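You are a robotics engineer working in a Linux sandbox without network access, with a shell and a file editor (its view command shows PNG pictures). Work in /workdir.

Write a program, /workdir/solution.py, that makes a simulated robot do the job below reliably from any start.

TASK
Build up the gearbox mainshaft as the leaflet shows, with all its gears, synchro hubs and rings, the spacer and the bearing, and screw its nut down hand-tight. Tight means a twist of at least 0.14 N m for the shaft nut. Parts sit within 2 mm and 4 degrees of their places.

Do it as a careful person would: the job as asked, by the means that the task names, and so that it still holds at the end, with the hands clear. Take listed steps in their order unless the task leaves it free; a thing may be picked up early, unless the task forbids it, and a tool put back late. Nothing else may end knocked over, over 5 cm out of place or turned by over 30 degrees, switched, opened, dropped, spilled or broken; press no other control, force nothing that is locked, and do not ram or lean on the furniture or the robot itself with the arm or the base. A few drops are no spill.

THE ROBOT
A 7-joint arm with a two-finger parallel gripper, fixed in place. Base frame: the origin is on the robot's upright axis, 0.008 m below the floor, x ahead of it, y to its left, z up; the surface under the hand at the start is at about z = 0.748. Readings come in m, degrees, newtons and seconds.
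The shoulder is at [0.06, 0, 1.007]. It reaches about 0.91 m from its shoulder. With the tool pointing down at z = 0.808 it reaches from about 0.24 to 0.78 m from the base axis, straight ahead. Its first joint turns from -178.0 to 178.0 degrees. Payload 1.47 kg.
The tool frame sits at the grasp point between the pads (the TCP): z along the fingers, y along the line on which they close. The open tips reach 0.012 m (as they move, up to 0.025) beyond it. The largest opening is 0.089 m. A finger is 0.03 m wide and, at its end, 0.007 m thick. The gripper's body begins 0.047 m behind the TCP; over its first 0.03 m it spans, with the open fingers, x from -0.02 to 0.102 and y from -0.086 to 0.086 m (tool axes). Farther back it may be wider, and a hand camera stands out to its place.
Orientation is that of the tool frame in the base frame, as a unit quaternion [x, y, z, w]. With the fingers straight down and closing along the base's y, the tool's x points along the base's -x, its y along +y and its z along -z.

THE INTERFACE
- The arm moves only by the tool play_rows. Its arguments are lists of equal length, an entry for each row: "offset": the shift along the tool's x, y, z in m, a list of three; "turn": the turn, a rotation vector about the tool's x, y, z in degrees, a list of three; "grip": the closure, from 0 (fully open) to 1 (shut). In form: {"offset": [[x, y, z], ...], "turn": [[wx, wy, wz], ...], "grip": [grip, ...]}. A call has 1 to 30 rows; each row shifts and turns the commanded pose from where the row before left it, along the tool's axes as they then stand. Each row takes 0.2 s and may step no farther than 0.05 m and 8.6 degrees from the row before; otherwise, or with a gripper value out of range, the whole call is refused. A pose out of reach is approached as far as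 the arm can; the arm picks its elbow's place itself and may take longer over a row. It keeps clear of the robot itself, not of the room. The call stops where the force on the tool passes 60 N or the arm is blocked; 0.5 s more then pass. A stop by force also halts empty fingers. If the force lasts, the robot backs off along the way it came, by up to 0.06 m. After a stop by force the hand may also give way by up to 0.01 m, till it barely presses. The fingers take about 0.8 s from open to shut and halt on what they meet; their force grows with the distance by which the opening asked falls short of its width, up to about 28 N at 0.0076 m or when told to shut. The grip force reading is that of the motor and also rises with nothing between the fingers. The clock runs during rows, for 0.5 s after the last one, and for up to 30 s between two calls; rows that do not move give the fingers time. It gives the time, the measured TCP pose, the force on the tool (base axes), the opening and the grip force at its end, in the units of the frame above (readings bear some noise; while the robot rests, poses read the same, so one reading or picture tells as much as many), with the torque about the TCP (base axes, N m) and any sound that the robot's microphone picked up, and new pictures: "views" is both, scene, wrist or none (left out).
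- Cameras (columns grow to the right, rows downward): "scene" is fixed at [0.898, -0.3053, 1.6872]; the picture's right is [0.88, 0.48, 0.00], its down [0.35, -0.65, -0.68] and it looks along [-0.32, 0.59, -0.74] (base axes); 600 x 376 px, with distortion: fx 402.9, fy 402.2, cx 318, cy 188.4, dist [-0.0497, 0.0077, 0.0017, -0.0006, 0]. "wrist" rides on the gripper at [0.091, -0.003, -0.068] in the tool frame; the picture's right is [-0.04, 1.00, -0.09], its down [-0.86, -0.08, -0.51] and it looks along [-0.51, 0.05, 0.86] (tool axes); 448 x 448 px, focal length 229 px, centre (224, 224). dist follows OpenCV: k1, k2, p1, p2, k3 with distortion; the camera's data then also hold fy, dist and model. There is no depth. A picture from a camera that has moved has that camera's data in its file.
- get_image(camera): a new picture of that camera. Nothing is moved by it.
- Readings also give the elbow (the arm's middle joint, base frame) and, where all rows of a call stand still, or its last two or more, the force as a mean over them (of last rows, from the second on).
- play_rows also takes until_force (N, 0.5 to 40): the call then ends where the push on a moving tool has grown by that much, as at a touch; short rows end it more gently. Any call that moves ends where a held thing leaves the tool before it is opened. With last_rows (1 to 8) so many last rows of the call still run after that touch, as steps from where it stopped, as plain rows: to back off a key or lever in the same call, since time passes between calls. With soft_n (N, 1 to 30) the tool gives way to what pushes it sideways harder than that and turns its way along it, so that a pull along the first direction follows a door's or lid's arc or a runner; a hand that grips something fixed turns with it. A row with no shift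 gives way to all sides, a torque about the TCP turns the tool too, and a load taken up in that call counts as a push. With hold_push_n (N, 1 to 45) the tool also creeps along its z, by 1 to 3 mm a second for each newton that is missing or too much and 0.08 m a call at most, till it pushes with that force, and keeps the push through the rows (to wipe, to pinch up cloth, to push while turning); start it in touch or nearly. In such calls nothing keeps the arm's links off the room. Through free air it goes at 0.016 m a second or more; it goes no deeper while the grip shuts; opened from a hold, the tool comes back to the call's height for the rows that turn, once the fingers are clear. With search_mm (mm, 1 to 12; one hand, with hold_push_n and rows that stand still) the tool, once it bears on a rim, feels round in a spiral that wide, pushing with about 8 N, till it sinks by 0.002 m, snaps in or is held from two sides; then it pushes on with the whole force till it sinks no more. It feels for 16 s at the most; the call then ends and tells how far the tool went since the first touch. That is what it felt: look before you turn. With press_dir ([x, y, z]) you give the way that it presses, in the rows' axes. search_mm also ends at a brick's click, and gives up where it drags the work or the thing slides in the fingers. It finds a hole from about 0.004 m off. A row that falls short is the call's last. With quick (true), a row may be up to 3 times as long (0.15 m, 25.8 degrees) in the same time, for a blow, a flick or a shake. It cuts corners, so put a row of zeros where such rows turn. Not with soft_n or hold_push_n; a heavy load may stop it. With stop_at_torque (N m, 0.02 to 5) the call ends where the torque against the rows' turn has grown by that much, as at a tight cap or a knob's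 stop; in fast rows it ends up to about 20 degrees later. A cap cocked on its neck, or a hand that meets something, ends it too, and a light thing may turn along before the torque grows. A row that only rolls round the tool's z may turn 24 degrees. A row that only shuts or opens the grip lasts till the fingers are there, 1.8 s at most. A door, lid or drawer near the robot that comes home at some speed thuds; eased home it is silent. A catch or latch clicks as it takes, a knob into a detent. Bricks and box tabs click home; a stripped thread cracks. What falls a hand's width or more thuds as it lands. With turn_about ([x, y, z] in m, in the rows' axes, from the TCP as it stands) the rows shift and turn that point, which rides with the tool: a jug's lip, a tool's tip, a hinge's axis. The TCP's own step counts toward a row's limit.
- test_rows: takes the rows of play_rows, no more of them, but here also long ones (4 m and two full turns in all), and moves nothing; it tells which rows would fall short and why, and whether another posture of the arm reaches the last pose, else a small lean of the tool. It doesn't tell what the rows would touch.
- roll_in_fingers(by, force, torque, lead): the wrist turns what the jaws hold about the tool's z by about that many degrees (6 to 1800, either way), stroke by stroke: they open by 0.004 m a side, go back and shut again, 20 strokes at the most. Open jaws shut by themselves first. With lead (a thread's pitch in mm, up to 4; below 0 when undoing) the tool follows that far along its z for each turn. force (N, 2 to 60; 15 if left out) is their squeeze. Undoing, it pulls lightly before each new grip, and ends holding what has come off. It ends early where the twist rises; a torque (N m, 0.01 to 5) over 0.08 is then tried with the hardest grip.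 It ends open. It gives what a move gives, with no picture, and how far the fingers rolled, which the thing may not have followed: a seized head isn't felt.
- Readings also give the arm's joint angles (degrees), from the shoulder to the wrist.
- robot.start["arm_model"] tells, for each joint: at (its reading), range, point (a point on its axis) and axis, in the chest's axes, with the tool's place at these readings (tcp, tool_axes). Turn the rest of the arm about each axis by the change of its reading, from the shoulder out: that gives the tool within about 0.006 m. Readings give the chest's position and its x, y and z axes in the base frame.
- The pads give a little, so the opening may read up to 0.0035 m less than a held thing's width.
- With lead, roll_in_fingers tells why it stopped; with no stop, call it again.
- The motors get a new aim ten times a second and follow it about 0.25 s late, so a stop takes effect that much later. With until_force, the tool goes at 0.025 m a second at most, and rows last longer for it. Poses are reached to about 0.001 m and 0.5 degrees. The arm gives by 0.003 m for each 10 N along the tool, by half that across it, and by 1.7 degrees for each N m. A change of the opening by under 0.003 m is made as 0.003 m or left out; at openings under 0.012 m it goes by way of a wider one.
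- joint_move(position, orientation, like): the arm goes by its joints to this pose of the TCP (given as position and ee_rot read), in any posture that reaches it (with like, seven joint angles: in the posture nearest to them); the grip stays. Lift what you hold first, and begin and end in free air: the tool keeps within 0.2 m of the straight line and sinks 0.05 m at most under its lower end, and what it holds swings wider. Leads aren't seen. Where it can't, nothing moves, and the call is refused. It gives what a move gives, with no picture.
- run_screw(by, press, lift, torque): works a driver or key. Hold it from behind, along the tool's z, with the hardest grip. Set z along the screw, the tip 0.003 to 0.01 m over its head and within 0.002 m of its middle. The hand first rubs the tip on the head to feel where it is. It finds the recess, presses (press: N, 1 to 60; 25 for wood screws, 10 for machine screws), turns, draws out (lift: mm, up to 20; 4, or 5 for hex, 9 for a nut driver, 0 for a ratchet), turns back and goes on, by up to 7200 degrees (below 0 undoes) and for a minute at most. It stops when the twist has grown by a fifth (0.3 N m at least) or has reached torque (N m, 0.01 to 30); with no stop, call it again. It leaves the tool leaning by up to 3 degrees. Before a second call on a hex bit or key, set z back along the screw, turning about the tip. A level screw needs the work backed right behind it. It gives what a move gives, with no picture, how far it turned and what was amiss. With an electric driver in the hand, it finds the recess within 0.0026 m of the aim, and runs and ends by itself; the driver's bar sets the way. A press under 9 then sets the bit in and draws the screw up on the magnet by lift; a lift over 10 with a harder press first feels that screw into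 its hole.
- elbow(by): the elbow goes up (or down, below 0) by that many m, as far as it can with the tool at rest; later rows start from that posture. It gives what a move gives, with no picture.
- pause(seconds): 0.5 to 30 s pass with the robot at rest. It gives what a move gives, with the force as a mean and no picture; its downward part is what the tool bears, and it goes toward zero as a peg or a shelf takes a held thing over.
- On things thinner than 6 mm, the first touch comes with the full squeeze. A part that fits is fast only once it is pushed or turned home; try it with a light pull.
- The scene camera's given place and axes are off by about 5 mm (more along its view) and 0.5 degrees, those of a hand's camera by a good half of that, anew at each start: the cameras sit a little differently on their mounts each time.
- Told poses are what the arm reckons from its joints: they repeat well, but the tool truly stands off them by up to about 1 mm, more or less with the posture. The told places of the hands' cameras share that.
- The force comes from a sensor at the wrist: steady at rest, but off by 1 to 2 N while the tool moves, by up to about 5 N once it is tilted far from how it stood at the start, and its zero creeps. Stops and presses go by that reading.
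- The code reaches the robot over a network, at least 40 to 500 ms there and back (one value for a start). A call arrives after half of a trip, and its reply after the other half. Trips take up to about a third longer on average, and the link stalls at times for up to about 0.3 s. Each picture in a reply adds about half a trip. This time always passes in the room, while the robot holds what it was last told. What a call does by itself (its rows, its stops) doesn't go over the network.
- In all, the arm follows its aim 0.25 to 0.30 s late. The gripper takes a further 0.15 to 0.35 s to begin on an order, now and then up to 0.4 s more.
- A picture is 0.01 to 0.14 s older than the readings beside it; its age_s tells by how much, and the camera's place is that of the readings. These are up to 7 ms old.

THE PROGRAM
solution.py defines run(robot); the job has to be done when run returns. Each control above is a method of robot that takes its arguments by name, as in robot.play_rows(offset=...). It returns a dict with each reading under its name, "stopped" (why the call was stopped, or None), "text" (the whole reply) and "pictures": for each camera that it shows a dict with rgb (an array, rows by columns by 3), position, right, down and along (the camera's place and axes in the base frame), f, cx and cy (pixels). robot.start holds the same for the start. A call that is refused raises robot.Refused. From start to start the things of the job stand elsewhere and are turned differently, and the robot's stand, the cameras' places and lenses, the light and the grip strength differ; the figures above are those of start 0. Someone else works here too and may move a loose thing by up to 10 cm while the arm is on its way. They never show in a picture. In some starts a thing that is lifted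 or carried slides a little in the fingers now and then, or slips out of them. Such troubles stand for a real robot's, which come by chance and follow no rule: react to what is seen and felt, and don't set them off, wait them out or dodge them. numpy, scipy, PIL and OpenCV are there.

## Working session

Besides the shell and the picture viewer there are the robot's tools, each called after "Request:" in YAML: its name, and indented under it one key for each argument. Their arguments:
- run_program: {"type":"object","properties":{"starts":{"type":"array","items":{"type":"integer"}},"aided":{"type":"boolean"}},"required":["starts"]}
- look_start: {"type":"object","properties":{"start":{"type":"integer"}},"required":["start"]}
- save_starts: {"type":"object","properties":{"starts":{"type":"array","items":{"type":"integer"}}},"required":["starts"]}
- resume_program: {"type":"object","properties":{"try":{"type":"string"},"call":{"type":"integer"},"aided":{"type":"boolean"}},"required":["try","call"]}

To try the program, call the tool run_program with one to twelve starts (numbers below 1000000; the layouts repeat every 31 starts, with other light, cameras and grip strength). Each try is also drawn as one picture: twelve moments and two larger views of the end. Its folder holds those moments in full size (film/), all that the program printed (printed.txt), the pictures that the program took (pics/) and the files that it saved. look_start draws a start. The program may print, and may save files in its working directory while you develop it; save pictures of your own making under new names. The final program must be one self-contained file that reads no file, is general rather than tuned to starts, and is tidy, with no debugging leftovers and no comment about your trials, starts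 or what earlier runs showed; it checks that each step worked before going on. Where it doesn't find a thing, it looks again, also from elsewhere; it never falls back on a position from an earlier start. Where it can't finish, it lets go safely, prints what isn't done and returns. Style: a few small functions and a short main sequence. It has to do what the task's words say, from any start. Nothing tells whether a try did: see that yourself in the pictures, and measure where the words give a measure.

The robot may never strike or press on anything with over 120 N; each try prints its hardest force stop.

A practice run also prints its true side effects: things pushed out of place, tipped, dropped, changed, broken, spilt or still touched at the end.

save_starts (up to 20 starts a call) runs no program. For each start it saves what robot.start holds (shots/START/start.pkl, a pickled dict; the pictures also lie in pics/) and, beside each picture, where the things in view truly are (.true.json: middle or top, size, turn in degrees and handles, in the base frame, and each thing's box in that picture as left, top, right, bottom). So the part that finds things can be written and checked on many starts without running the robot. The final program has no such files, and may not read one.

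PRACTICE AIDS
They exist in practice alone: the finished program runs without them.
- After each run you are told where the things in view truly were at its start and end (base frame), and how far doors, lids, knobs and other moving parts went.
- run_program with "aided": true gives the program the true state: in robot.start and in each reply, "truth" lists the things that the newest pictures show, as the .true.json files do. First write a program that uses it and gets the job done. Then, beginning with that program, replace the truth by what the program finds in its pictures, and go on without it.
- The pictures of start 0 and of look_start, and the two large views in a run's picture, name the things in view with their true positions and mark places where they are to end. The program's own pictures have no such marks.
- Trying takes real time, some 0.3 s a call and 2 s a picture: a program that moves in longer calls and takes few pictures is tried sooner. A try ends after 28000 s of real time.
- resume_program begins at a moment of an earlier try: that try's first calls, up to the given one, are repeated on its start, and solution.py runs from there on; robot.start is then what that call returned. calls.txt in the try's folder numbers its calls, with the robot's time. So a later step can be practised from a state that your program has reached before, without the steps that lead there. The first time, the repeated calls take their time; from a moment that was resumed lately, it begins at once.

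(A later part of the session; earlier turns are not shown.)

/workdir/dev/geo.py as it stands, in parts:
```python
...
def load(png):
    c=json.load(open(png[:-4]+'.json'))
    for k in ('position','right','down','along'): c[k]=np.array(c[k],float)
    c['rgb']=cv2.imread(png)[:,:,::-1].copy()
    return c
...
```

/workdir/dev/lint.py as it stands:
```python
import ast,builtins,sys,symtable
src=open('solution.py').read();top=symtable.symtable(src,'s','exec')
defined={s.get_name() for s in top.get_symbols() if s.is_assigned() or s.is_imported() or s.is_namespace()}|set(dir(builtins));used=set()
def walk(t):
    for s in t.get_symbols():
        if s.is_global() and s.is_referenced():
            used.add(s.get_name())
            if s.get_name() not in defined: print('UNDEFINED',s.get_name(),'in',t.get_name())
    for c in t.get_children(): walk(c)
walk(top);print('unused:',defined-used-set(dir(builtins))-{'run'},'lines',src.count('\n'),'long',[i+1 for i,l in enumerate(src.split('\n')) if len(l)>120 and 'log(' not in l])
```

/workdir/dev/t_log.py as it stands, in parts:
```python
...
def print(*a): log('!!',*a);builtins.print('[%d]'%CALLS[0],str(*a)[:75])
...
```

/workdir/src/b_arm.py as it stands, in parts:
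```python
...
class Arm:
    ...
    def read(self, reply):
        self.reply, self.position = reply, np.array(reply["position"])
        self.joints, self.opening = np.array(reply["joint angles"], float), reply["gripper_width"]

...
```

```bash
cd /workdir && cat src/e_find.py
```

```text
# ---------------------------------------------------------------- finding things

def overview(arm, bench, heading, reach=0.5):
    """A picture of the bench from high up."""
    place = SHOULDER + reach * level(heading) + (bench.z + TRAVEL + 0.015) * UP
    travel(arm, bench, np.r_[place, heading, -20], [heading, 0, 0, 80, 0, 60, 0])
    if arm.width < OPEN:
        arm.jaws(OPEN)
    return arm.picture()


def view_under(picture, height):
    return top_view(picture, np.r_[picture["position"][:2], height], 0.36)


def find_stand(arm, bench):
    """Look along the bench, from where the hand is outward, until the stand is right below."""
    start = bearing(arm.position)
    for heading in sorted(range(-100, 101, 25), key=lambda heading: abs(heading - start)):
        sure, corners = find_plate(view_under(overview(arm, bench, heading), bench.z))
        if sure > 0.3:
            place = corners.mean(0)
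            picture = overview(arm, bench, bearing(place), np.clip(apart(place, SHOULDER) - 0.06, 0.35, 0.58))
            sure, corners = find_plate(view_under(picture, bench.z))
            if sure > 0.35:
                bench.plate, bench.shaft = corners, np.r_[corners.mean(0), bench.z]
                return
    raise Trouble("the shaft's stand is not to be seen")


def behind_stack(bench, picture, place):
    """Whether the line of sight to a place on the bench passes through what stands on the shaft."""
    sight = np.linspace(place, picture["position"], 60)
    return (apart(sight, bench.shaft)[sight[:, 2] < bench.on_shaft(SHAFT_HEIGHT)[2]] < 0.025).any()


def is_bare(view, place):
    """Whether a view shows plain mat at a place."""
    patch = apart(view.points, place) < 0.02
    return patch.any() and view.mat[patch].all() and view.tones[patch, 2].std() < 0.08


def note_things(bench, pictures, views):
    """Note the round things in some pictures that are not known yet, each from where it is seen best."""
    sights = [(apart(place, picture["position"]), np.r_[place[:2], bench.z]) for picture in pictures
              for place in find_round_things(view_under(picture, bench.z + 0.012))
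              if not behind_stack(bench, picture, place)]
    bench.things = [thing for thing in bench.things if thing.part]
    for _, place in sorted(sights, key=lambda sight: sight[0]):
        if bench.room_at(place) > 0.028 and not any(is_bare(view, place) for view in views):
            bench.things.append(Thing(place, None, 0))


def note_mat(bench, views):
    """Note the mat's free places, and its far border where that is in sight."""
    points = views[0].points
    pieces, _ = ndimage.label(ndimage.binary_opening(np.any([view.mat for view in views], axis=0), iterations=3))
    mat = points[np.isin(pieces, pieces[(apart(points, bench.shaft) < 0.12) & (pieces > 0)])]
    mat = mat[np.argsort(apart(mat, SHOULDER))]
    front, back = (row[np.unique(bearing(row.T) // 1.5, return_index=True)[1]] for row in (mat, mat[::-1]))
    outline = np.vstack([front, back[::-1]])[:, :2].astype(np.float32)
    bench.free = np.array([place for place in points[::20, ::20].reshape(-1, 3)
                           if cv2.pointPolygonTest(outline, tuple(place[:2]), True) > 0.07])
    seen = ndimage.binary_erosion(np.any([view.seen for view in views], axis=0), iterations=6)
    columns, rows = np.round((back - points[0, 0])[:, :2] / CELL).astype(int).T
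    clear = [bench.room_at(place) > 0.05 and apart(place, bench.shaft) > 0.12 for place in back]
    bench.fence = back[seen[rows, columns] & clear]


def survey(arm, bench, reach=0.5):
    """Look over the whole bench. Gives the views."""
    pictures = [overview(arm, bench, bearing(bench.shaft) + aside, reach) for aside in (-48, -24, 0, 24, 48)]
    views = [top_view(picture, bench.on_shaft(0), 0.75) for picture in pictures]
    note_things(bench, pictures, views)
    note_mat(bench, views)
    return views


def squint_at(bench, heading):
    error = bench.squint * np.exp(1j * np.radians(heading))
    return np.array([error.real, error.imag, 0])


def plan_look(arm, bench, place, asides=(0, 40, -40, 70, -70, 100, -100, 130, -130, 160, -160), looks=LOOKS):
    """A clear approach that puts the camera right over a place, or None."""
    for (height, lean), aside in product(looks, asides):
        pose = np.r_[place[:2], bench.z + height, bearing(place) + aside, lean]
        pose = shifted(pose, -axes(pose) @ arm.camera + squint_at(bench, pose[3]))
        approach = plan_approach(arm, bench, pose, OPEN)
        if approach and approach.room > 0.008:
            return approach
    return None


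def close_view(arm, bench, approach):
    """The picture at an approach's end, and its top view."""
    come_down(arm, bench, approach, OPEN)
    arm.move(approach.route[2])
    picture = arm.picture()
    picture = dict(picture, position=picture["position"] - squint_at(bench, arm.pose[3]))
    return picture, top_view(picture, np.r_[picture["position"][:2], bench.z + 0.016], 0.15)


def look_closely(arm, bench, approach):
    """The thing under the camera at an approach's end, or None."""
    picture, view = close_view(arm, bench, approach)
    place = min(find_round_things(view), key=lambda place: apart(place, picture["position"]), default=None)
    if place is None or apart(place, picture["position"]) > 0.045 or behind_stack(bench, picture, place):
        return None
    return recognise(picture, centre(picture, place), bench.unit)


def inspect(arm, bench, place, within):
    """Look at what lies near a place until the camera is over it within a distance, and note it."""
    for _ in range(3):
        approach = plan_look(arm, bench, place)
        if approach is None:
            return None
        thing = look_closely(arm, bench, approach)
        bench.forget(place)
        if thing is None:
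            return None
        bench.forget(thing.place)
        if thing.part and thing.part.name not in bench.missing():
            thing = thing._replace(part=None)
        bench.things.append(thing)
        if apart(thing.place, place) < within:
            return thing
        place = thing.place
    return None


def measure_squint(arm, bench):
    """See one part with the hand turned two ways: the difference gives the camera's error."""
    for thing in sorted(bench.things, key=lambda thing: abs(apart(thing.place, SHOULDER) - 0.45)):
        approaches = [plan_look(arm, bench, thing.place, side * np.array([90, 60, 120]), LOOKS[:1]) for side in (1, -1)]
        sights = [look_closely(arm, bench, approach) for approach in approaches if all(approaches)]
        if sights and all(sight and sight.part for sight in sights) and apart(sights[0].place, sights[1].place) < 0.02:
            turns = [np.exp(1j * np.radians(approach.route[2][3])) for approach in approaches]
            bench.squint = (sights[0].place - sights[1].place) @ [1, 1j, 0] / (turns[0] - turns[1])
            return
    raise Trouble("no part can be seen from two sides")


def take_stock(arm, bench, wanted=PARTS):
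    """Find out what the unknown things are. While a wanted part is missing, look again from other places."""
    for reach in (None, 0.56, 0.42):
        if not any(part.name in bench.missing() for part in wanted):
            return
        if reach:
            survey(arm, bench, reach)
        for place in sorted((thing.place for thing in bench.things if not thing.part), key=bearing):
            with reporting("a close look"):
                inspect(arm, bench, place, 0.012)


def lumps_like(bench, views, part, within):
    """The lumps in some views whose length is that of a part, within a factor."""
    known = [(bench.shaft, RED)] + [thing[:2] for thing in bench.things if thing.part]
    lumps = find_lumps(views, bench.plate, [(place, (other.radius + 7) * bench.unit) for place, other in known])
    return [lump for lump in lumps if 1 / within < lump.length / (2.1 * part.radius * bench.unit) < within]


def find_stray(arm, bench, part):
    """Look for a part that has landed upside down, aslant or on its rim. Gives it as it lies, or None."""
    places = [lump.place for lump in lumps_like(bench, survey(arm, bench), part, 2.2)]
    for place in places + [thing.place for thing in bench.things if not thing.part]:
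        for _ in range(2):
            approach = plan_look(arm, bench, place, looks=LOOKS[3:])
            lumps = lumps_like(bench, close_view(arm, bench, approach)[1:], part, 1.25) if approach else []
            lump = next((lump for lump in lumps if apart(lump.place, place) < 0.04), None)
            log('  stray?', place, lump)
            if lump is None:
                break
            place = lump.place
        else:
            height = 2 * part.radius if lump.width < 0.7 * lump.length else part.height
            lying = part._replace(height=height, hold=2 * part.radius, hold_at=max(height / 2 - 15, 3), lean=40)
            return Thing(place, lying, lump.turn)
    return None


def locate(arm, bench, part):
    """Where exactly a part lies now, the right way up; or None."""
    for _ in range(3):
        take_stock(arm, bench, [part])
        places = [thing.place for thing in bench.things if thing.part is part]
        if not places:
            break
        thing = inspect(arm, bench, places[-1], 0.003)
        if thing and thing.part is part:
            return thing
    return None


def feel_bench(arm, bench):
    """Touch the bench on a free place near the stand."""
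    for place in bench.free_places(near=bench.shaft):
        for aside in (110, -110):
            pose = corners_at(place + 0.02 * UP, bearing(place) + aside, CARRY_LEAN, 0.05)
            approach = plan_approach(arm, bench, shifted(pose, -0.02 * UP), 0.05)
            if approach and approach.room > 0.02:
                come_down(arm, bench, approach, 0.05)
                if not arm.feel(-0.09 * UP):
                    raise Trouble("the bench is not to be felt")
                bench.z = arm.corner_height()
                return
    raise Trouble("there is no free place on the bench")


def astride(bench, height, side, width, lean=CARRY_LEAN):
    """The leaning pose, on the left (1) or right (-1), with the fingers' corners astride the shaft."""
    return corners_at(bench.on_shaft(height), bearing(bench.shaft) + 120 * side, lean, width)


def lean_over_shaft(arm, bench, side, width):
    pose = astride(bench, SHAFT_HEIGHT + 40, side, width)
    high = np.r_[pose[:2], bench.z + TRAVEL, pose[3:]]
    travel(arm, bench, high, [bearing(pose) + 15 * side, 0, 0, 100, -45 * side, 65, -95 * side])
    arm.jaws(width)
    arm.settle(pose)


def stand_over_shaft(arm, bench, width):
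    outward = bearing(bench.shaft)
    travel(arm, bench, np.r_[bench.shaft[:2], bench.z + TRAVEL - 0.04, outward, 0], [outward, 20, 0, 60, 0, 100, 0])
    arm.jaws(width)


def feel_axis(arm, bench, side):
    """Touch the shaft with either finger. Gives the direction, and the axis's place along it."""
    lean_over_shaft(arm, bench, side, 0.06)
    across, sides = axes(arm.pose)[:, 1], []
    arm.move(shifted(arm.pose, -0.003 * level(arm.pose[3])))
    if arm.feel(-78 * bench.unit * UP, step=0.005):
        raise Trouble("the fingers do not pass the shaft")
    start = arm.pose
    for sign in (1, -1):
        if not arm.feel(0.04 * sign * across):
            raise Trouble("the shaft is not to be felt")
        sides.append(arm.position @ across)
        arm.move(start)
    bench.shaft = bench.shaft + (np.mean(sides) - bench.shaft @ across) * across
    return across[:2], np.mean(sides)


def feel_shaft(arm, bench):
    """Feel the shaft's height, which gives the scale of all parts, and its axis."""
    stand_over_shaft(arm, bench, 0)
    if not arm.feel(-0.1 * UP, step=0.004):
        raise Trouble("the shaft's tip is not to be felt")
    bench.unit = (arm.corner_height() - bench.z) / SHAFT_HEIGHT
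    directions, places = zip(*[feel_axis(arm, bench, side) for side in (1, -1)])
    bench.shaft = np.r_[np.linalg.solve(directions, places), bench.z]
    bench.plate = bench.plate - bench.plate.mean(0) + bench.shaft[:2]
```

```bash
cd /workdir && cat src/f_fit.py src/g_main.py
```

```text
# ---------------------------------------------------------------- taking and carrying parts

def finger_level(arm, bench):
    """The height of the fingers' corners, in mm of the drawing."""
    return (arm.corner_height() - bench.z) / bench.unit


def holding(arm):
    """Whether the jaws, once at rest, are shut on something."""
    if arm.width == 0:
        arm.jaws(0)
    return arm.width == 0 and arm.opening > 0.008


def holds_well(arm, bench, part):
    return -0.0045 < arm.opening - part.hold * bench.unit < (0.005 if part is NUT else 0.0025)


def on_rim(part):
    return part.height > part.radius


def plan_grip(arm, bench, thing, leans, raised=0):
    """The best approach for taking a thing with the hand leaning in one of these ways, or None."""
    part, outward, approaches = thing.part, bearing(thing.place), []
    width, point = part.hold * bench.unit + SPARE, np.r_[thing.place[:2], bench.on_shaft(part.hold_at + raised)[2]]
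    for lean in leans:
        step = 180 if on_rim(part) else 60 if part is NUT and lean == 0 else 15
        asides = (thing.turn - outward) % step + np.arange(-180, 180, step)
        approaches += [plan_approach(arm, bench, corners_at(point, outward + aside, lean, width), width, but=point)
                       for aside in asides[np.abs(asides) < 170]]
    return max(filter(None, approaches), key=comfort, default=None)


def grip(arm, bench, part, point):
    """Shut the jaws on a part, so that their corners end on either side of a point."""
    arm.settle(corners_at(point, *arm.pose[3:], part.hold * bench.unit))
    arm.jaws(0)
    log('  width %.1f' % (arm.opening / bench.unit))
    if not holds_well(arm, bench, part):
        arm.jaws(part.hold * bench.unit + SPARE)
        raise Trouble("the jaws missed it")


def pick(arm, bench, thing, approach):
    """Take a thing and lift it over the others. Gives how far over its underside it is held."""
    part = thing.part
    come_down(arm, bench, approach, part.hold * bench.unit + SPARE)
    arm.settle(approach.route[1])
    arm.feel(-(LIFT + 0.0015) * UP)
    held_at = max(finger_level(arm, bench) + 0.5, part.hold_at)
    log('pick', part.name, 'r %.2f aside %.0f lean %.0f room %.0f corner %.1f' % (apart(thing.place, SHOULDER), arm.pose[3] - bearing(thing.place), arm.pose[4], approach.room / MM, held_at - part.hold_at), arm.reply['stopped'] is not None)
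    grip(arm, bench, part, np.r_[thing.place[:2], bench.z + held_at * bench.unit])
    bench.forget(thing.place)
    arm.move(approach.route[1], step=0.015)
    return held_at


def set_down(arm, bench, part):
    """Put the held part on a free place where it is easy to take."""
    for place in bench.free_places(near=arm.pose):
        heading = arm.pose[3] + bearing(place) - bearing(arm.pose)
        low = corners_at(place + part.hold_at * bench.unit * UP, heading, arm.pose[4], arm.opening)
        route = (plan_approach(arm, bench, low, arm.opening + SPARE)
                 and plan_grip(arm, bench, Thing(place, part, heading), [part.lean])
                 and plan_carry(arm, bench, shifted(low, LIFT * UP), part.radius * bench.unit))
        if route:
            log('  set down at', place)
            arm.move(*route)
            arm.feel(-(LIFT + 0.02) * UP)
            arm.jaws(arm.opening + SPARE)
            bench.things.append(Thing(place, None, 0))
            return
    raise Trouble("there is no free place for it")


def turn_over(arm, bench, part):
    """Tip the held part from its rim onto a face, or from one face past its rim, and let it sink onto the mat."""
    lean = arm.pose[4] - (90 if on_rim(part) else 115)
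    for place, aside in product(bench.free_places(near=arm.pose), (90, 75, 60, 105)):
        heading = bearing(place) - aside * np.sign(arm.joints[6])
        low = np.r_[place + 0.03 * UP, heading, lean]
        tipped, back = shifted(low, 0.08 * UP), -0.07 * level(heading)
        over = np.r_[tipped[:4], arm.pose[4]]
        joints, tipping = arm.solve(arm.joints, over), [over, tipped, low, shifted(low, back)]
        route = (joints is not None and rehearse(arm, joints, tipping, OPEN, bench.obstacles())[1] > 0.003
                 and plan_carry(arm, bench, over, part.radius * bench.unit))
        if route:
            log('  turn over at', place, aside)
            arm.move(*route, tipped)
            arm.feel(-0.1 * UP)
            arm.jaws(OPEN)
            arm.move(shifted(arm.pose, back + 0.005 * UP), step=0.005)
            bench.things.append(Thing(place + back / 3, None, 0))
            return
    raise Trouble("there is no room for turning it over")


def move_aside(arm, bench, thing):
    """Take an awkwardly placed thing whichever way the hand can, and put it on a free place."""
    for raised in (0, 10, 20, 30):
        approach = plan_grip(arm, bench, thing, (-10, -25, -40, 10, 25, 40), raised)
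        if approach:
            pick(arm, bench, thing, approach)
            return set_down(arm, bench, thing.part)
    raise Trouble("the hand cannot get at it")


def clear_pockets(arm, bench):
    """Move the parts that the growing stack would shut in."""
    later = copy(bench)
    later.things, later.to_do = [], STACK[-1:]
    for thing in list(bench.things):
        if thing.part and not any(plan_grip(arm, later, thing, [lean]) for lean in (thing.part.lean, -10, -25, -40)):
            with reporting(thing.part.name):
                log('POCKET', thing.part.name)
                seen = inspect(arm, bench, thing.place, 0.003)
                if seen and seen.part is thing.part:
                    move_aside(arm, bench, seen)
            let_go(arm, bench, thing.part)


def right_stray(arm, bench, stray):
    """Turn a stray part over; or, if the hand can't take it so where it lies, move it aside."""
    approach = plan_grip(arm, bench, stray, [stray.part.lean])
    if approach:
        pick(arm, bench, stray, approach)
        turn_over(arm, bench, stray.part)
    else:
        move_aside(arm, bench, stray)


def make_ready(arm, bench, part):
    """See to it that a part lies flat where the leaning hand can take it. Gives it, and the approach."""
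    misses = 0
    for _ in range(TRIES):
        if thing := locate(arm, bench, part):
            if approach := plan_grip(arm, bench, thing, [part.lean]):
                return thing, approach
            move_aside(arm, bench, thing)
        elif stray := find_stray(arm, bench, part):
            right_stray(arm, bench, stray)
        elif (misses := misses + 1) < 3:
            bench.things = []
        else:
            break
    raise Lost(f"the {part.name} is not to be found lying where the hand can take it")


def fetch(arm, bench, part):
    """Bring a part over the shaft's tip. Gives how far over its underside it is held."""
    thing, approach = make_ready(arm, bench, part)
    held_at = pick(arm, bench, thing, approach)
    if held_at > part.hold_at + 3.5:
        raise Trouble("the fingers did not get down beside it")
    side = 0 if part is NUT else 1 if arm.joints[6] < 0 else -1
    over = astride(bench, SHAFT_HEIGHT + held_at + 15, side, arm.opening, part.lean)
    route = plan_carry(arm, bench, over, part.radius * bench.unit)
    log('  route', route and [apart(arm.pose, over), apart(route[0], over), apart(route[1], over), route[2][2] - over[2]])
    arm.move(*route or [approach.route[0], np.r_[over[:2], bench.z + TRAVEL, over[3:]]])
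    arm.settle(over)
    log.held(arm, bench, part, held_at)
    return held_at


# ---------------------------------------------------------------- building up the shaft

def slide_down(arm, bench, part, goal):
    """Lead the held part down until the fingers are at a level; shift it at edges, turn it at splines."""
    turn, shift, last = 6, 0, np.inf
    for count in range(20):
        arm.feel((goal - 5 - finger_level(arm, bench)) * bench.unit * UP, force=min(7 + count, 11))
        height, heading = finger_level(arm, bench), arm.pose[3]
        log('  stop %.1f heading %.1f shift %d w %.1f' % (height - goal, heading, shift, arm.opening / bench.unit), np.array(arm.reply['contact_force']))
        if height < goal + 2.5 or not holds_well(arm, bench, part) or shift == -5:
            return
        if part in (BLACK, SILVER) and height < goal + 25:
            if height > last + 0.5:
                turn = -np.sign(turn) * max(0.6 * abs(turn), 1.5)
            heading += turn
        elif height > last - 5 or count == 0:
            shift = -shift if shift > 0 else 1 - shift
        last = height
        point = bench.on_shaft(height + 3) + shift * MM * level(heading)
        arm.move(shifted(arm.pose, 0.003 * UP), corners_at(point, heading, arm.pose[4], arm.opening))


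def let_go(arm, bench, part):
    """Open the jaws if the part is on the shaft; if it isn't, put it back on the bench."""
    if not around_shaft(arm, bench, part) and holding(arm):
        arm.move(shifted(arm.pose, 0.02 * UP))
        set_down(arm, bench, part)
    else:
        arm.jaws(part.hold * bench.unit + SPARE)


def around_shaft(arm, bench, part):
    return apart(arm.position, bench.shaft) < 0.015 and finger_level(arm, bench) < SHAFT_HEIGHT + part.hold_at - 3


def feel_part(arm, bench, part, seat):
    """Let go, and touch the top of the stack. Gives the height of the part's underside, if that is the part."""
    let_go(arm, bench, part)
    width = (38 if part in (RED, RING) else 32) * bench.unit
    if around_shaft(arm, bench, part):
        over = bench.on_shaft(finger_level(arm, bench) - part.hold_at + part.height + 10)
        arm.move(corners_at(over, *arm.pose[3:], width))
        arm.jaws(width)
    else:
        lean_over_shaft(arm, bench, 1, width)
    arm.feel((seat + part.height - 8 - finger_level(arm, bench)) * bench.unit * UP, force=6)
    return finger_level(arm, bench) - part.height


def regrip(arm, bench, part, height):
    """Take hold of a part that hangs on the shaft. Gives how far over its underside it is held."""
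    arm.move(shifted(arm.pose, 0.003 * UP))
    arm.jaws(part.hold * bench.unit + SPARE)
    grip(arm, bench, part, bench.on_shaft(height + part.hold_at + 1))
    return part.hold_at + 1


def fit(arm, bench, part, seat, short_by=0.0):
    """Put a part on the shaft, and feel that it is down on its seat, or no more than so much short of it."""
    for count in range(TRIES):
        with reporting(part.name):
            height = feel_part(arm, bench, part, seat) if count else 0
            if count: log('  top off by %.1f' % (height - seat))
            if -1.4 < height - seat < short_by + 1.4:
                return
            held_at = regrip(arm, bench, part, height) if height > seat else fetch(arm, bench, part)
            slide_down(arm, bench, part, seat + short_by + held_at)
    raise Trouble(f"the {part.name} did not get to its seat")


def press_bearing(arm, bench, seat):
    """Push the bearing home by its inner race with the hand upright; harder if it doesn't go."""
    stand_over_shaft(arm, bench, 24 * bench.unit)
    arm.feel(-0.11 * UP)
    start = shifted(arm.pose, 0.003 * UP)
    for force in (40, None, None):
        arm.feel(-0.044 * UP, force, step=0.0015)
        height = finger_level(arm, bench) - BEARING.height
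        log('  pressed %.1f' % (height - seat), arm.opening, arm.reply['contact_force'])
        arm.move(start)
        arm.feel(-0.03 * UP)
        log('  felt %.1f' % (finger_level(arm, bench) - BEARING.height - seat), arm.opening)
        if abs(finger_level(arm, bench) - BEARING.height - seat) < 1.2:
            return
    raise Trouble("the bearing does not go home")


def turn_nut(arm, bench):
    """Turn the nut, which the jaws stand round, until it stops. Gives whether the twist stopped it."""
    for _ in range(7):
        why = arm.call(arm.robot.roll_in_fingers, by=720, force=20, torque=TIGHT, lead=PITCH)
        arm.adopt()
        arm.width = arm.opening
        log('  rolled', arm.reply['fingers rolled'], '%.1f' % finger_level(arm, bench), why)
        if why:
            return "torque" in why
    return False


def feel_nut(arm, bench):
    """Let go, and touch the top of the stack. Gives the height of the nut's underside, if that is the nut."""
    let_go(arm, bench, NUT)
    stand_over_shaft(arm, bench, 21 * bench.unit)
    arm.feel(-0.11 * UP)
    return finger_level(arm, bench) - NUT.height


def screw_nut(arm, bench, seat):
    """Set the nut on the thread and tighten it, and feel that it is all the way down."""
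    tight = False
    for count in range(TRIES):
        with reporting(NUT.name):
            height = feel_nut(arm, bench) if count else 0
            if count: log('  top off by %.1f' % (height - seat))
            if tight and abs(height - seat) < 1:
                return
            if height > seat - 2:
                regrip(arm, bench, NUT, height)
            else:
                slide_down(arm, bench, NUT, SHAFT_HEIGHT - 6 + fetch(arm, bench, NUT))
            tight = around_shaft(arm, bench, NUT) and turn_nut(arm, bench)
    raise Trouble("the nut did not get tight on its seat")


# ---------------------------------------------------------------- the job

def insist(step, *arguments):
    """Do a step, up to three times if it meets trouble."""
    for _ in range(2):
        with reporting(step.__name__):
            return step(*arguments)
    return step(*arguments)


def build(arm, bench):
    for step in (find_stand, survey, feel_bench, feel_shaft, measure_squint, *[take_stock, clear_pockets] * 2):
        insist(step, arm, bench)
    for part, seat in STACK:
        if part is NUT:
            screw_nut(arm, bench, seat)
        elif part is BEARING:
            fit(arm, bench, part, seat, PRESS_FIT)
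            insist(press_bearing, arm, bench, seat)
        else:
            fit(arm, bench, part, seat)
        bench.to_do.pop(0)


def withdraw(arm, bench):
    """Lower whatever is still held until it rests, let go, and take the hand clear."""
    if holding(arm):
        arm.feel(-TRAVEL * UP)
        arm.jaws(arm.opening + SPARE)
    rise(arm, bench)


def run(robot):
    arm, bench = Arm(robot), Bench()
    try:
        build(arm, bench)
    except (Trouble, Lost) as trouble:
        print(f"Giving up: {trouble}")
    with reporting("The hand is not clear"):
        withdraw(arm, bench)
    left = ", ".join(part.name for part, _ in bench.to_do)
    print(f"Not done: {left}." if left else "The mainshaft is built up and its nut is tight.")
```

```bash
cd /workdir; cat dev/mk.sh dev/final.sh; cat dev/t_log.py dev/t_stray.py; cat dev/sub.py
```

```text
cat src/*.py dev/t_log.py dev/t_one.py > solution.py && python3 dev/lint.py
cat src/*.py | grep -vE "^\s*(if count: )?log[(.]" > solution.py && python3 dev/lint.py
import builtins,pickle,time
LOG=open('log.txt','w');CALLS=[0]
def log(*a): builtins.print('[%d]'%CALLS[0],*[np.array(x) if isinstance(x,list) else x for x in a],file=LOG,flush=True)
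def print(*a): log('!!',*a);builtins.print('[%d]'%CALLS[0],str(*a)[:75])
def _held(arm,bench,part,held_at):
    if 'truth' not in arm.robot.start: return
    arm.picture();T=[t for t in arm.reply['truth'] if t['centre'][2]>bench.z+.2 and t['size'][2]<.1]
    for t in arm.reply['truth']:
        if t['size'][2]>.1 and t['name'] not in CALLS: CALLS.append(t['name']);log('BOARD',t)
    t=max(T,key=lambda t:t['centre'][2],default=None)
    if t:
        d=np.array(t['centre'])-bench.on_shaft(finger_level(arm,bench)-held_at+part.height/2)
        log('  HELD along %.1f across %.1f up %.1f tilt %s'%(d@level(arm.pose[3])/MM,d@level(arm.pose[3]-90)/MM,d[2]/MM,t['tilt']))
log.held=_held
class Counting:
    def __init__(s,r): s.r=r;s.start=r.start;s.Refused=r.Refused
    def __getattr__(s,n):
        def f(**k):
            try: r=getattr(s.r,n)(**k)
            except s.Refused as e: log('REFUSED',n,e);raise
            CALLS[0]+=1
            if r['stopped'] and 'as much as was asked' not in r['stopped']: log('STOP',r['stopped'][:110],np.array(r['position']))
            for key in r:
                if 'sound' in key or 'heard' in key: log('SOUND',r[key])
            return r
        return f
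def run(robot):
    np.set_printoptions(precision=3,suppress=True,linewidth=200)
    arm,bench=Arm(Counting(robot)),Bench()
    rng=np.random.default_rng(int(abs(robot.start['position'][0])*1e5))
    for step in (find_stand, survey, feel_bench, feel_shaft, measure_squint, take_stock): step(arm,bench)
    def state(part,near):
        overview(arm,bench,bearing(near),.45)
        for t in arm.reply['truth']:
            if t['name'][:3]==part.name[:3] and apart(t['centre'],near)<.15: log('   IS r %.0f z %.0f tilt %s'%(apart(t['centre'],bench.shaft)/MM,(t['foot_top_z'][0]-bench.z)/MM,t['tilt']),t['centre'])
    G=[RED,YELLOW,GREEN,BLUE];g=rng.permutation(4);O=[BLACK,SILVER,SPACER,BEARING,NUT];o=rng.permutation(5)
    for how,part in [('flip',G[g[0]]),('flip',G[g[1]]),('rim',G[g[2]]),('plate',G[g[3]]),('plate',O[o[0]]),('rim',O[o[1]])]:
        try:
            log('CASE',how,part.name,'%.2f'%(bench.unit/MM))
            t=locate(arm,bench,part);lying=part._replace(hold=2*part.radius,hold_at=3,lean=40)
            if how=='rim': lying=lying._replace(height=part.radius+1)
            if how=='plate': lying=part
            a=plan_grip(arm,bench,t._replace(part=lying._replace(height=part.height)),[40 if how!='plate' else -20])
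            pick(arm,bench,t._replace(part=lying),a)
            if how=='plate':
                for k in range(60):
                    p=bench.on_shaft(part.hold_at+12)+rng.uniform(38+part.radius,55+part.radius)*bench.unit*level(rng.uniform(0,360))
                    low=corners_at(p,arm.pose[3]+bearing(p)-bearing(arm.pose),-20,arm.opening);a=plan_approach(arm,bench,low,arm.opening+SPARE)
                    if a: break
                rise(arm,bench);arm.move(*a.route[:2]);arm.feel(-.08*UP);arm.jaws(arm.opening+SPARE)
            else: turn_over(arm,bench,lying);bench.things.pop()
            state(part,arm.position.copy());log('  RESCUE')
            for k in range(3):
                with reporting('rescue'):
                    let_go(arm,bench,part);t,a=make_ready(arm,bench,part);h=pick(arm,bench,t,a);set_down(arm,bench,part)
                    if h<part.hold_at+3.5: break
            state(part,arm.position.copy());take_stock(arm,bench,[part])
        except (Trouble,Lost,AttributeError) as e:
            log('FAILED',e);let_go(arm,bench,part);survey(arm,bench);take_stock(arm,bench,[part])
    B=bench;pickle.dump(B.__dict__|{"start":robot.start,"to_do":len(B.to_do),"things":[(t.place,t.part and t.part.name,t.turn) for t in B.things]},open('bench.pkl','wb'))
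def sub(f,*pairs):
    s=open(f).read()
    for a,b in pairs:
        if isinstance(a,tuple):
            i=s.index(a[0]);j=s.index(a[1],i) if a[1] else len(s);s=s[:i]+b+s[j:]
        else:
            assert s.count(a)==1,(f,a,s.count(a));s=s.replace(a,b)
    open(f,'w').write(s)
```

```bash
cd /workdir && ls runs | tail -20; for s in 4 5 8; do echo "== $s"; grep -vE "width|route" runs/026_start$s/log.txt | cut -c1-170 | tail -75; done
```

```text
024_start14
024_start19
025_start125
025_start127
025_start145
025_start146
025_start147
025_start148
025_start149
025_start150
025_start151
025_start152
025_start153
025_start154
026_start11
026_start22
026_start4
026_start5
026_start8
026_start9
== 4
[122] CASE flip green gear 0.94
[132] pick green gear r 0.68 aside -136 lean 40 room 40 corner 0.0 False
[137] FAILED there is no room for turning it over
[139]   set down at [0.622 0.174 0.745]
[183] CASE flip blue gear 0.94
[193] pick blue gear r 0.47 aside -20 lean 40 room 13 corner 0.0 False
[197]   turn over at [0.098 0.651 0.745] 75
[202] STOP stopped in row 11: the arm was blocked (arm near the robot's body); the commanded pose is now the measured one [0.059 0.643 0.779]
[202] FAILED stopped in row 11: the arm was blocked (arm near the robot's body); the commanded pose is now the measured one
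[204] STOP stopped in row 2: the arm was blocked (arm near the robot's body); the commanded pose is now the measured one [0.058 0.645 0.782]
== 5
[116] CASE flip blue gear 1.03
[128] pick blue gear r 0.56 aside 83 lean 40 room 20 corner 0.0 False
[133] FAILED there is no room for turning it over
[135]   set down at [0.541 0.268 0.75 ]
[164] CASE flip green gear 1.03
[176] pick green gear r 0.42 aside -15 lean 40 room 24 corner 0.0 False
[181]   turn over at [0.338 0.309 0.75 ] 75
[188]    IS r 140 z -1 tilt 180 [0.328 0.319 0.762]
[188]   RESCUE
[244] pick green gear r 0.42 aside -5 lean 40 room 16 corner 0.0 False
[249]   turn over at [0.338 0.309 0.75 ] 75
[268] pick green gear r 0.42 aside -15 lean 41 room 18 corner 0.2 True
[273]   set down at [0.338 0.309 0.75 ]
[280]    IS r 151 z -1 tilt 0 [0.337 0.309 0.762]
[284] CASE rim yellow gear 1.03
[296] pick yellow gear r 0.60 aside -97 lean 40 room 26 corner 0.0 False
[301]   turn over at [0.618 0.189 0.75 ] 60
[308]    IS r 401 z -10 tilt 90 [0.616 0.18  0.786]
[308]   RESCUE
[381] pick yellow gear r 0.59 aside -67 lean 40 room 44 corner 0.0 False
[384]   turn over at [0.618 0.189 0.75 ] 60
[460] pick yellow gear r 0.59 aside -93 lean 40 room 20 corner 0.0 False
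[465] !! rescue: there is no room for turning it over
[467]   set down at [0.618 0.189 0.75 ]
[551] pick yellow gear r 0.59 aside -83 lean 40 room 35 corner 0.0 False
[555] !! rescue: there is no room for turning it over
[557]   set down at [0.618 0.189 0.75 ]
[642] pick yellow gear r 0.58 aside -94 lean 40 room 14 corner 0.0 False
[647] !! rescue: there is no room for turning it over
[650] SOUND thud
[651]    IS r 454 z 0 tilt 0 [0.59  0.089 0.767]
[710] CASE plate red gear 1.03
[720] pick red gear r 0.66 aside 55 lean -20 room 26 corner 0.0 False
[731]    IS r 90 z -3 tilt 8 [0.414 0.433 0.769]
[731]   RESCUE
[777] pick red gear r 0.56 aside -82 lean 42 room 17 corner 4.5 True
[782]   set down at [0.498 0.509 0.75 ]
[808] pick red gear r 0.67 aside -121 lean 42 room 18 corner 0.0 False
[811]   set down at [0.498 0.509 0.75 ]
[818]    IS r 177 z 0 tilt 0 [0.498 0.509 0.763]
[827] CASE plate silver hub 1.03
[839] pick silver hub r 0.56 aside -59 lean -20 room 50 corner 0.0 False
[852]    IS r 73 z 8 tilt 0 [0.256 0.475 0.769]
[852]   RESCUE
[887] pick silver hub r 0.51 aside 93 lean 42 room 0 corner 0.0 False
[890]   set down at [0.058 0.509 0.75 ]
[897]    IS r 274 z 0 tilt 0 [0.058 0.508 0.761]
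[906] CASE rim ball bearing 1.03
[912] REFUSED joint_move it found no way there; nothing moved
[915] FAILED something holds the hand back
== 8
[121] CASE flip blue gear 0.93
[131] pick blue gear r 0.60 aside 98 lean 40 room 106 corner 0.0 False
[134]   turn over at [0.139 0.585 0.749] 75
[141]    IS r 454 z -0 tilt 180 [0.132 0.587 0.761]
[141]   RESCUE
[187]   stray? [0.383 0.171 0.749] None
[204] pick blue gear r 0.59 aside 96 lean 40 room 108 corner 0.0 False
[209]   turn over at [0.134 0.591 0.749] 60
[233] pick blue gear r 0.60 aside -104 lean 42 room 66 corner 0.0 False
[237]   set down at [0.214 0.511 0.749]
[244]    IS r 342 z -0 tilt 0 [0.214 0.511 0.761]
[248] CASE flip green gear 0.93
[259] pick green gear r 0.62 aside -112 lean 40 room 85 corner 0.0 False
[264]   turn over at [ 0.574 -0.049  0.749] 105
[271]   RESCUE
[329] pick green gear r 0.50 aside -67 lean 40 room 127 corner 21.3 True
[334] !! rescue: the jaws missed it
[400] pick green gear r 0.54 aside 78 lean 40 room 51 corner 22.0 True
[405] !! rescue: the jaws missed it
[466]   stray? [ 0.645 -0.055  0.749] None
[471]   stray? [0.383 0.17  0.749] None
[476]   stray? [ 0.651 -0.047  0.749] None
[591]   stray? [ 0.618 -0.072  0.749] None
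[596]   stray? [0.376 0.175 0.749] None
[613] pick green gear r 0.61 aside -91 lean 40 room 0 corner 5.2 True
[618] !! rescue: the jaws missed it
[656] CASE rim red gear 0.93
[666] pick red gear r 0.71 aside -124 lean 40 room 16 corner 0.0 False
[671]   turn over at [0.574 0.031 0.749] 105
[678]    IS r 294 z -17 tilt 90 [0.572 0.02  0.787]
[678]   RESCUE
[738] pick red gear r 0.51 aside -91 lean 40 room 34 corner 0.0 False
[743]   turn over at [0.574 0.031 0.749] 105
[829] pick red gear r 0.51 aside 59 lean 40 room 19 corner 0.0 False
[834]   turn over at [0.574 0.031 0.749] 60
[863] pick red gear r 0.52 aside -78 lean 42 room 23 corner 0.0 False
[867]   set down at [0.574 0.031 0.749]
[874]    IS r 286 z -0 tilt 0 [0.575 0.03  0.761]
[883] CASE plate yellow gear 0.93
[895] pick yellow gear r 0.41 aside -111 lean -20 room 21 corner 0.0 False
[908]    IS r 85 z -7 tilt 14 [0.484 0.386 0.769]
[908]   RESCUE
[945] pick yellow gear r 0.58 aside 64 lean 45 room 10 corner 0.0 False
[950]   set down at [0.454 0.471 0.749]
[957]    IS r 170 z -0 tilt 0 [0.454 0.468 0.765]
[966] CASE plate ball bearing 0.93
[976] pick ball bearing r 0.51 aside -70 lean -20 room 17 corner 0.7 True
[984]   set down at [0.454 0.151 0.749]
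[985] STOP stopped in row 9: the held thing left the tool; the commanded pose is now the measured one [0.374 0.27  0.966]
[985] SOUND thud
```

```bash
cd /workdir && cat dev/d0.py dev/mkresume.py dev/p4.py dev/sheet.py; ls runs/026_start4 runs/026_start4/film
```

```text
import sys,glob,pickle,json;sys.path.insert(0,'dev')
import numpy as np,cv2
from sheet import sheet
from v1 import truth
np.set_printoptions(precision=4,suppress=True,linewidth=200)
exec(''.join(open(f).read() for f in sorted(glob.glob('src/*.py'))))
def datas():
    for f in sorted(glob.glob('runs/01[23]_start*/data.pkl')):
        s=int(f.split('start')[1].split('/')[0]);yield s,pickle.load(open(f,'rb'))
def looks():
    out=[]
    for s,d in datas():
        T=truth(s)
        for l in d['looks']:
            t=min(T,key=lambda t:apart(t['centre'],l[1]))
            name=t['name'] if apart(t['centre'],l[1])<.012 else 'none'
            out.append(dict(s=s,pic=l[0],place=l[1],z=l[2],unit=l[3],heading=l[4],name=name,t=t))
    return out
def restore(run):
    b=pickle.load(open(f'runs/{run}/bench.pkl','rb'))
    class R: start=b.pop('start')
    arm=Arm(R);bench=Bench();bench.__dict__.update(b);bench.to_do=STACK[-max(1,b['to_do']):]
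    bench.things=[Thing(p,next((q for q in PARTS if q.name==n),None),t) for p,n,t in b['things']]
    return arm,bench
import sys,pickle,glob,numpy as np
from scipy.spatial.transform import Rotation
np.set_printoptions(threshold=10**6,precision=6,linewidth=10**5)
run,h=sys.argv[1:3];b=pickle.load(open(run+'/bench.pkl','rb'));s=int(run.split('start')[1].split('_')[0])
import os
if 'start' in b: st=b.pop('start')
else: st=pickle.load(open(f'shots/{s}/start.pkl','rb'))
st={k:st[k] for k in('arm_model','chest position','position','ee_rot','joint angles','gripper_width')}|{'pictures':{'wrist':{'position':np.array(st['pictures']['wrist']['position'])}}}
src=''.join(open(f).read() for f in sorted(glob.glob('src/*.py')))
src+=f'''
from numpy import array
{open('dev/t_log.py').read()}
def restore(robot):
    np.set_printoptions(precision=3,suppress=True,linewidth=200)
    class R: start={st!r}
    arm=Arm(R);arm.robot=Counting(robot);arm.pose[3]=bearing(robot.start['position']);arm.read(robot.start);arm.adopt()
    arm.width=0 if robot.start['finger_force']>8 else robot.start['gripper_width']
    bench=Bench();bench.__dict__.update({b!r})
    bench.to_do=STACK[-bench.to_do:] if bench.to_do else STACK[-1:]
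    bench.things=[Thing(p,next((q for q in PARTS if q.name==n),None),t) for p,n,t in bench.things]
    return arm,bench
'''+open(h).read()
open('solution.py','w').write(src)
exec(open('dev/d0.py').read())
import time
class R: pass
key={'red':0,'yel':1,'gre':2,'blu':3,'bla':4,'sil':5,'syn':6,'spa':7,'bal':8,'sha':9}
out=[]
for s,d in list(datas())[:9]:
    R.start=pickle.load(open(f'shots/{s}/start.pkl','rb'));arm=Arm(R);b=Bench();b.__dict__.update(d['bench']);vs=[top_view(p,b.on_shaft(0),.75) for p in d['pics']];b.things=[];t0=time.time();note_things(b,d['pics'],vs);note_mat(b,vs);n=len(b.things);print(n,time.time()-t0)
    b.things=[]
    for t in truth(s): b.forget(t['centre']);b.things.append(Thing(np.array(t['centre']),PARTS[key[t['name'][:3]]],t['yaw']))
    o=bearing(b.shaft);u,v=level(o),level(o+90)
    im=np.full((330,520,3),255,np.uint8);px=lambda p:(int(260-(p[:3]-b.shaft)@v*450),int(170-(p[:3]-b.shaft)@u*450))
    for f in b.fence: cv2.circle(im,px(f),2,(0,0,0),-1)
    for f in b.free: cv2.circle(im,px(f),1,(255,0,0),-1)
    for t in b.things: cv2.circle(im,px(t.place),int(t.part.radius*.45),(0,0,0))
    cv2.circle(im,px(b.shaft),28,(200,0,0));cv2.putText(im,f'{s} n={n}',(4,320),0,.5,(0,0,0));ts=[]
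    for k,(part,seat) in enumerate(STACK):
        b.to_do=STACK[k:];t=[t for t in b.things if t.part is part][-1];a=plan_grip(arm,b,t,part.lean);b.forget(t.place)
        cv2.putText(im,str(k) if a else 'X',(px(t.place)[0]-6,px(t.place)[1]+4),0,.4,(0,100,0))
        if not a: continue
        arm.pose=a.route[1];arm.joints=arm.solve(a.last_joints,arm.pose);arm.opening=part.hold*b.unit
        side=0 if part is NUT else 1 if arm.joints[6]<0 else -1
        t0=time.time();r=plan_carry(arm,b,astride(b,SHAFT_HEIGHT+part.hold_at+15,side,arm.opening,part.lean),part.radius*b.unit);ts.append(time.time()-t0)
        if r:
            cv2.polylines(im,[np.array([px(p) for p in [arm.pose]+r[:2]])],False,(0,0,255));cv2.polylines(im,[np.array([px(p) for p in r[2:]])],False,(255,0,255));cv2.circle(im,px(r[1]),3,(0,0,255),-1)
        else: print('no route',s,part.name,apart(t.place,SHOULDER))
    print(s,np.round(ts,1));out.append(im)
sheet(out,3,'dev/s2.png')
import cv2,sys,numpy as np
def sheet(files,cols,out,scale=1):
    ims=[cv2.imread(f) if isinstance(f,str) else f for f in files]
    ims=[cv2.resize(i,None,fx=scale,fy=scale,interpolation=cv2.INTER_CUBIC if scale>=1 else cv2.INTER_AREA) for i in ims]
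    h=max(i.shape[0] for i in ims);w=max(i.shape[1] for i in ims)
    rows=(len(ims)+cols-1)//cols
    S=np.zeros((rows*h,cols*w,3),np.uint8)
    for k,i in enumerate(ims):
        S[k//cols*h:k//cols*h+i.shape[0],k%cols*w:k%cols*w+i.shape[1]]=i
    cv2.imwrite(out,S)
if __name__=='__main__':
    sheet(sys.argv[4:],int(sys.argv[1]),sys.argv[3],float(sys.argv[2]))
runs/026_start4:
calls.txt
film
film.png
log.txt
pics
printed.txt
solution.py

runs/026_start4/film:
00_0s.png
01_26s.png
02_53s.png
03_74s.png
04_101s.png
05_135s.png
06_169s.png
07_212s.png
08_264s.png
09_310s.png
10_388s.png
11_480s.png
```

View /workdir/runs/026_start4/film.png

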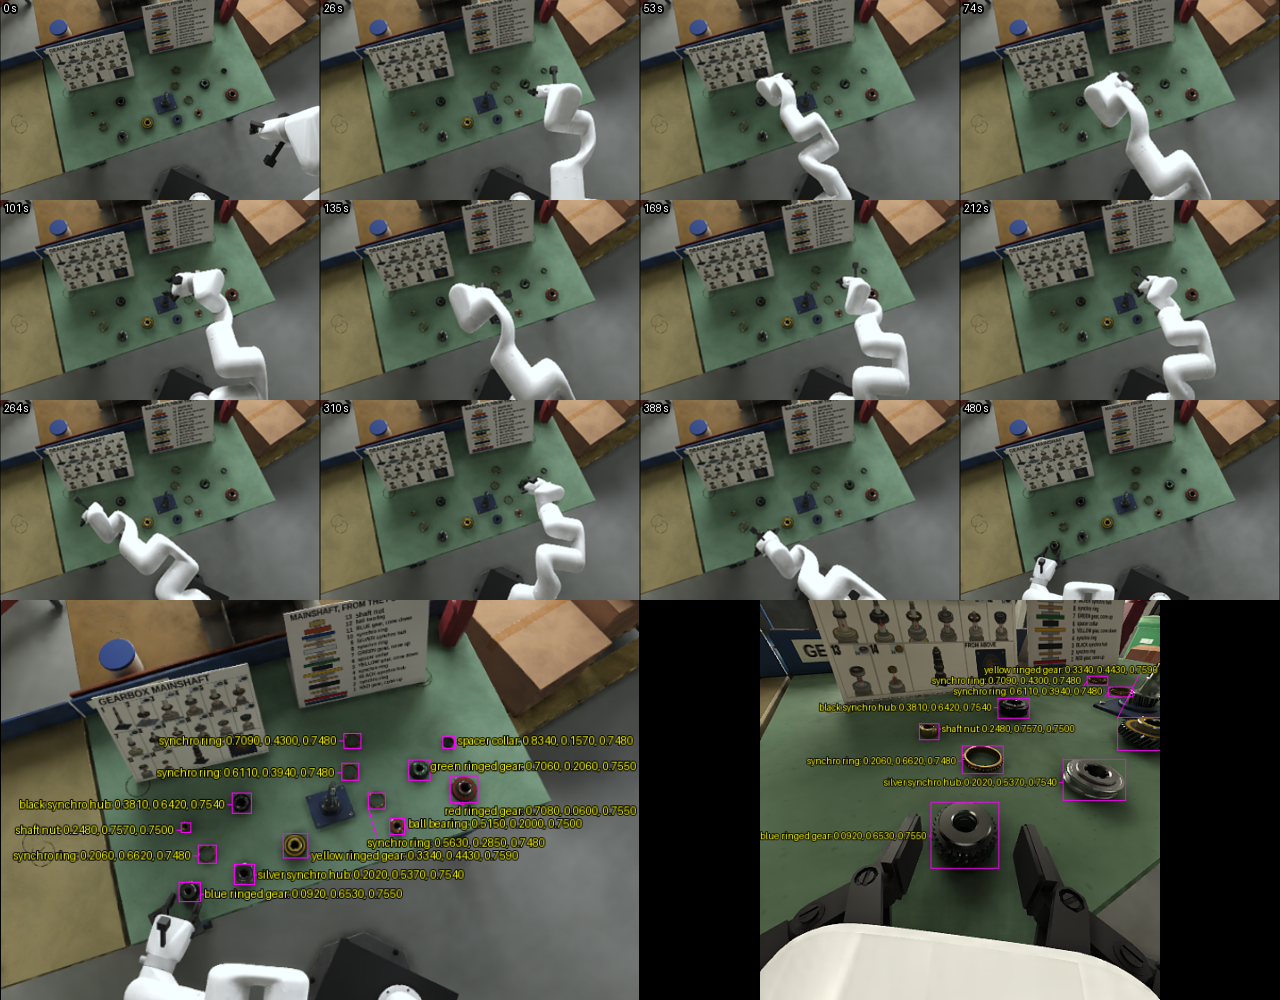

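```bash
cd /workdir && tail -12 runs/026_start4/calls.txt | cut -c1-400; ls runs/026_start8/pics | head -80 | tr '\n' ' '; sed -n 908,920p runs/026_start5/calls.txt | cut -c1-300
```

```text
193 447.2 s play_rows
194 448.4 s play_rows
195 449.5 s play_rows
196 451.8 s play_rows
197 453.5 s play_rows
198 461.9 s play_rows
199 465.1 s play_rows
200 471.7 s play_rows
201 473.7 s play_rows
202 476.6 s play_rows
203 478.4 s play_rows
204 479.5 s play_rows
000_scene.json 000_scene.png 000_wrist.json 000_wrist.png 002_wrist.json 002_wrist.png 005_wrist.json 005_wrist.png 007_wrist.json 007_wrist.png 010_wrist.json 010_wrist.png 013_wrist.json 013_wrist.png 015_wrist.json 015_wrist.png 018_wrist.json 018_wrist.png 021_wrist.json 021_wrist.png 067_wrist.json 067_wrist.png 074_wrist.json 074_wrist.png 080_wrist.json 080_wrist.png 086_wrist.json 086_wrist.png 092_wrist.json 092_wrist.png 098_wrist.json 098_wrist.png 1000_wrist.json 1000_wrist.png 1005_wrist.json 1005_wrist.png 1025_wrist.json 1025_wrist.png 1029_wrist.json 1029_wrist.png 1034_wrist.json 1034_wrist.png 1039_wrist.json 1039_wrist.png 104_wrist.json 104_wrist.png 110_wrist.json 110_wrist.png 116_wrist.json 116_wrist.png 121_wrist.json 121_wrist.png 127_wrist.json 127_wrist.png 133_wrist.json 133_wrist.png 139_wrist.json 139_wrist.png 145_wrist.json 145_wrist.png 150_wrist.json 150_wrist.png 156_wrist.json 156_wrist.png 174_wrist.json 174_wrist.png 178_wrist.json 178_wrist.png 180_wrist.json 180_wrist.png 183_wrist.json 183_wrist.png 185_wrist.json 185_wrist.png 187_wrist.json 187_wrist.png 191_wrist.json 191_wrist.png 195_wrist.json 195_wrist.png 908 1814.8 s joint_move
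909 1816.8 s play_rows
910 1817.9 s play_rows
911 1819.0 s play_rows
912 1822.7 s play_rows
913 1824.7 s joint_move
914 1827.3 s play_rows
915 1830.2 s play_rows
916 1831.9 s play_rows
917 1835.4 s joint_move
918 1837.9 s play_rows
919 1839.0 s play_rows
920 1840.6 s joint_move
```

```bash
cd /workdir && cat > solution.py <<'E'
import numpy as np
from scipy.spatial.transform import Rotation
def run(robot):
    s=robot.start
    print(s['joint angles'],s['elbow'],s['position'])
    R=Rotation.from_quat(s['ee_rot']).as_matrix()
    for name,d,t in [('up',[0,0,.05],[0,0,0]),('fwd',R[:,2]*.03,[0,0,0]),('up+pitch',[0,0,.03],[0,20,0]),('up-pitch',[0,0,.03],[0,-20,0])]:
        r=robot.test_rows(offset=[(R.T@np.array(d)).tolist()],turn=[t],grip=[0])
        print(name,r['text'][:500])
E
python3 -c "import ast;ast.parse(open('solution.py').read())"; python3 - <<'E'
import pickle
s=pickle.load(open('/workdir/shots/4/start.pkl','rb'));print(s['arm_model'])
E
```

```text
{'at': [86.24, -37.4, -45.37, 85.35, -29.49, 119.28, -147.85], 'range': [[-175.0, 175.0], [-116.0, 118.0], [-175.0, 175.0], [-3.0, 181.0], [-175.0, 175.0], [-95.0, 178.0], [-175.0, 175.0]], 'point': [[0.06, 0.0, 0.0], [0.06, 0.0, 0.0], [0.0483, -0.1776, 0.2328], [0.0875, -0.1508, 0.2552], [0.3336, -0.0435, 0.4816], [0.3336, -0.0435, 0.4816], [0.398, -0.003, 0.3846]], 'axis': [[0.0, 0.0, 1.0], [-0.9979, 0.0655, 0.0], [-0.0398, -0.6061, 0.7944], [-0.664, 0.6102, 0.4323], [0.741, 0.4594, 0.4897], [-0.5286, 0.8488, 0.0036], [-0.0013, 0.0034, -1.0]], 'slides': [False, False, False, False, False, False, False], 'tcp': [0.3978, -0.0025, 0.2348], 'tool_axes': [[-1.0, 0.0041, 0.0013], [0.0041, 1.0, 0.0034], [-0.0013, 0.0034, -1.0]]}
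```

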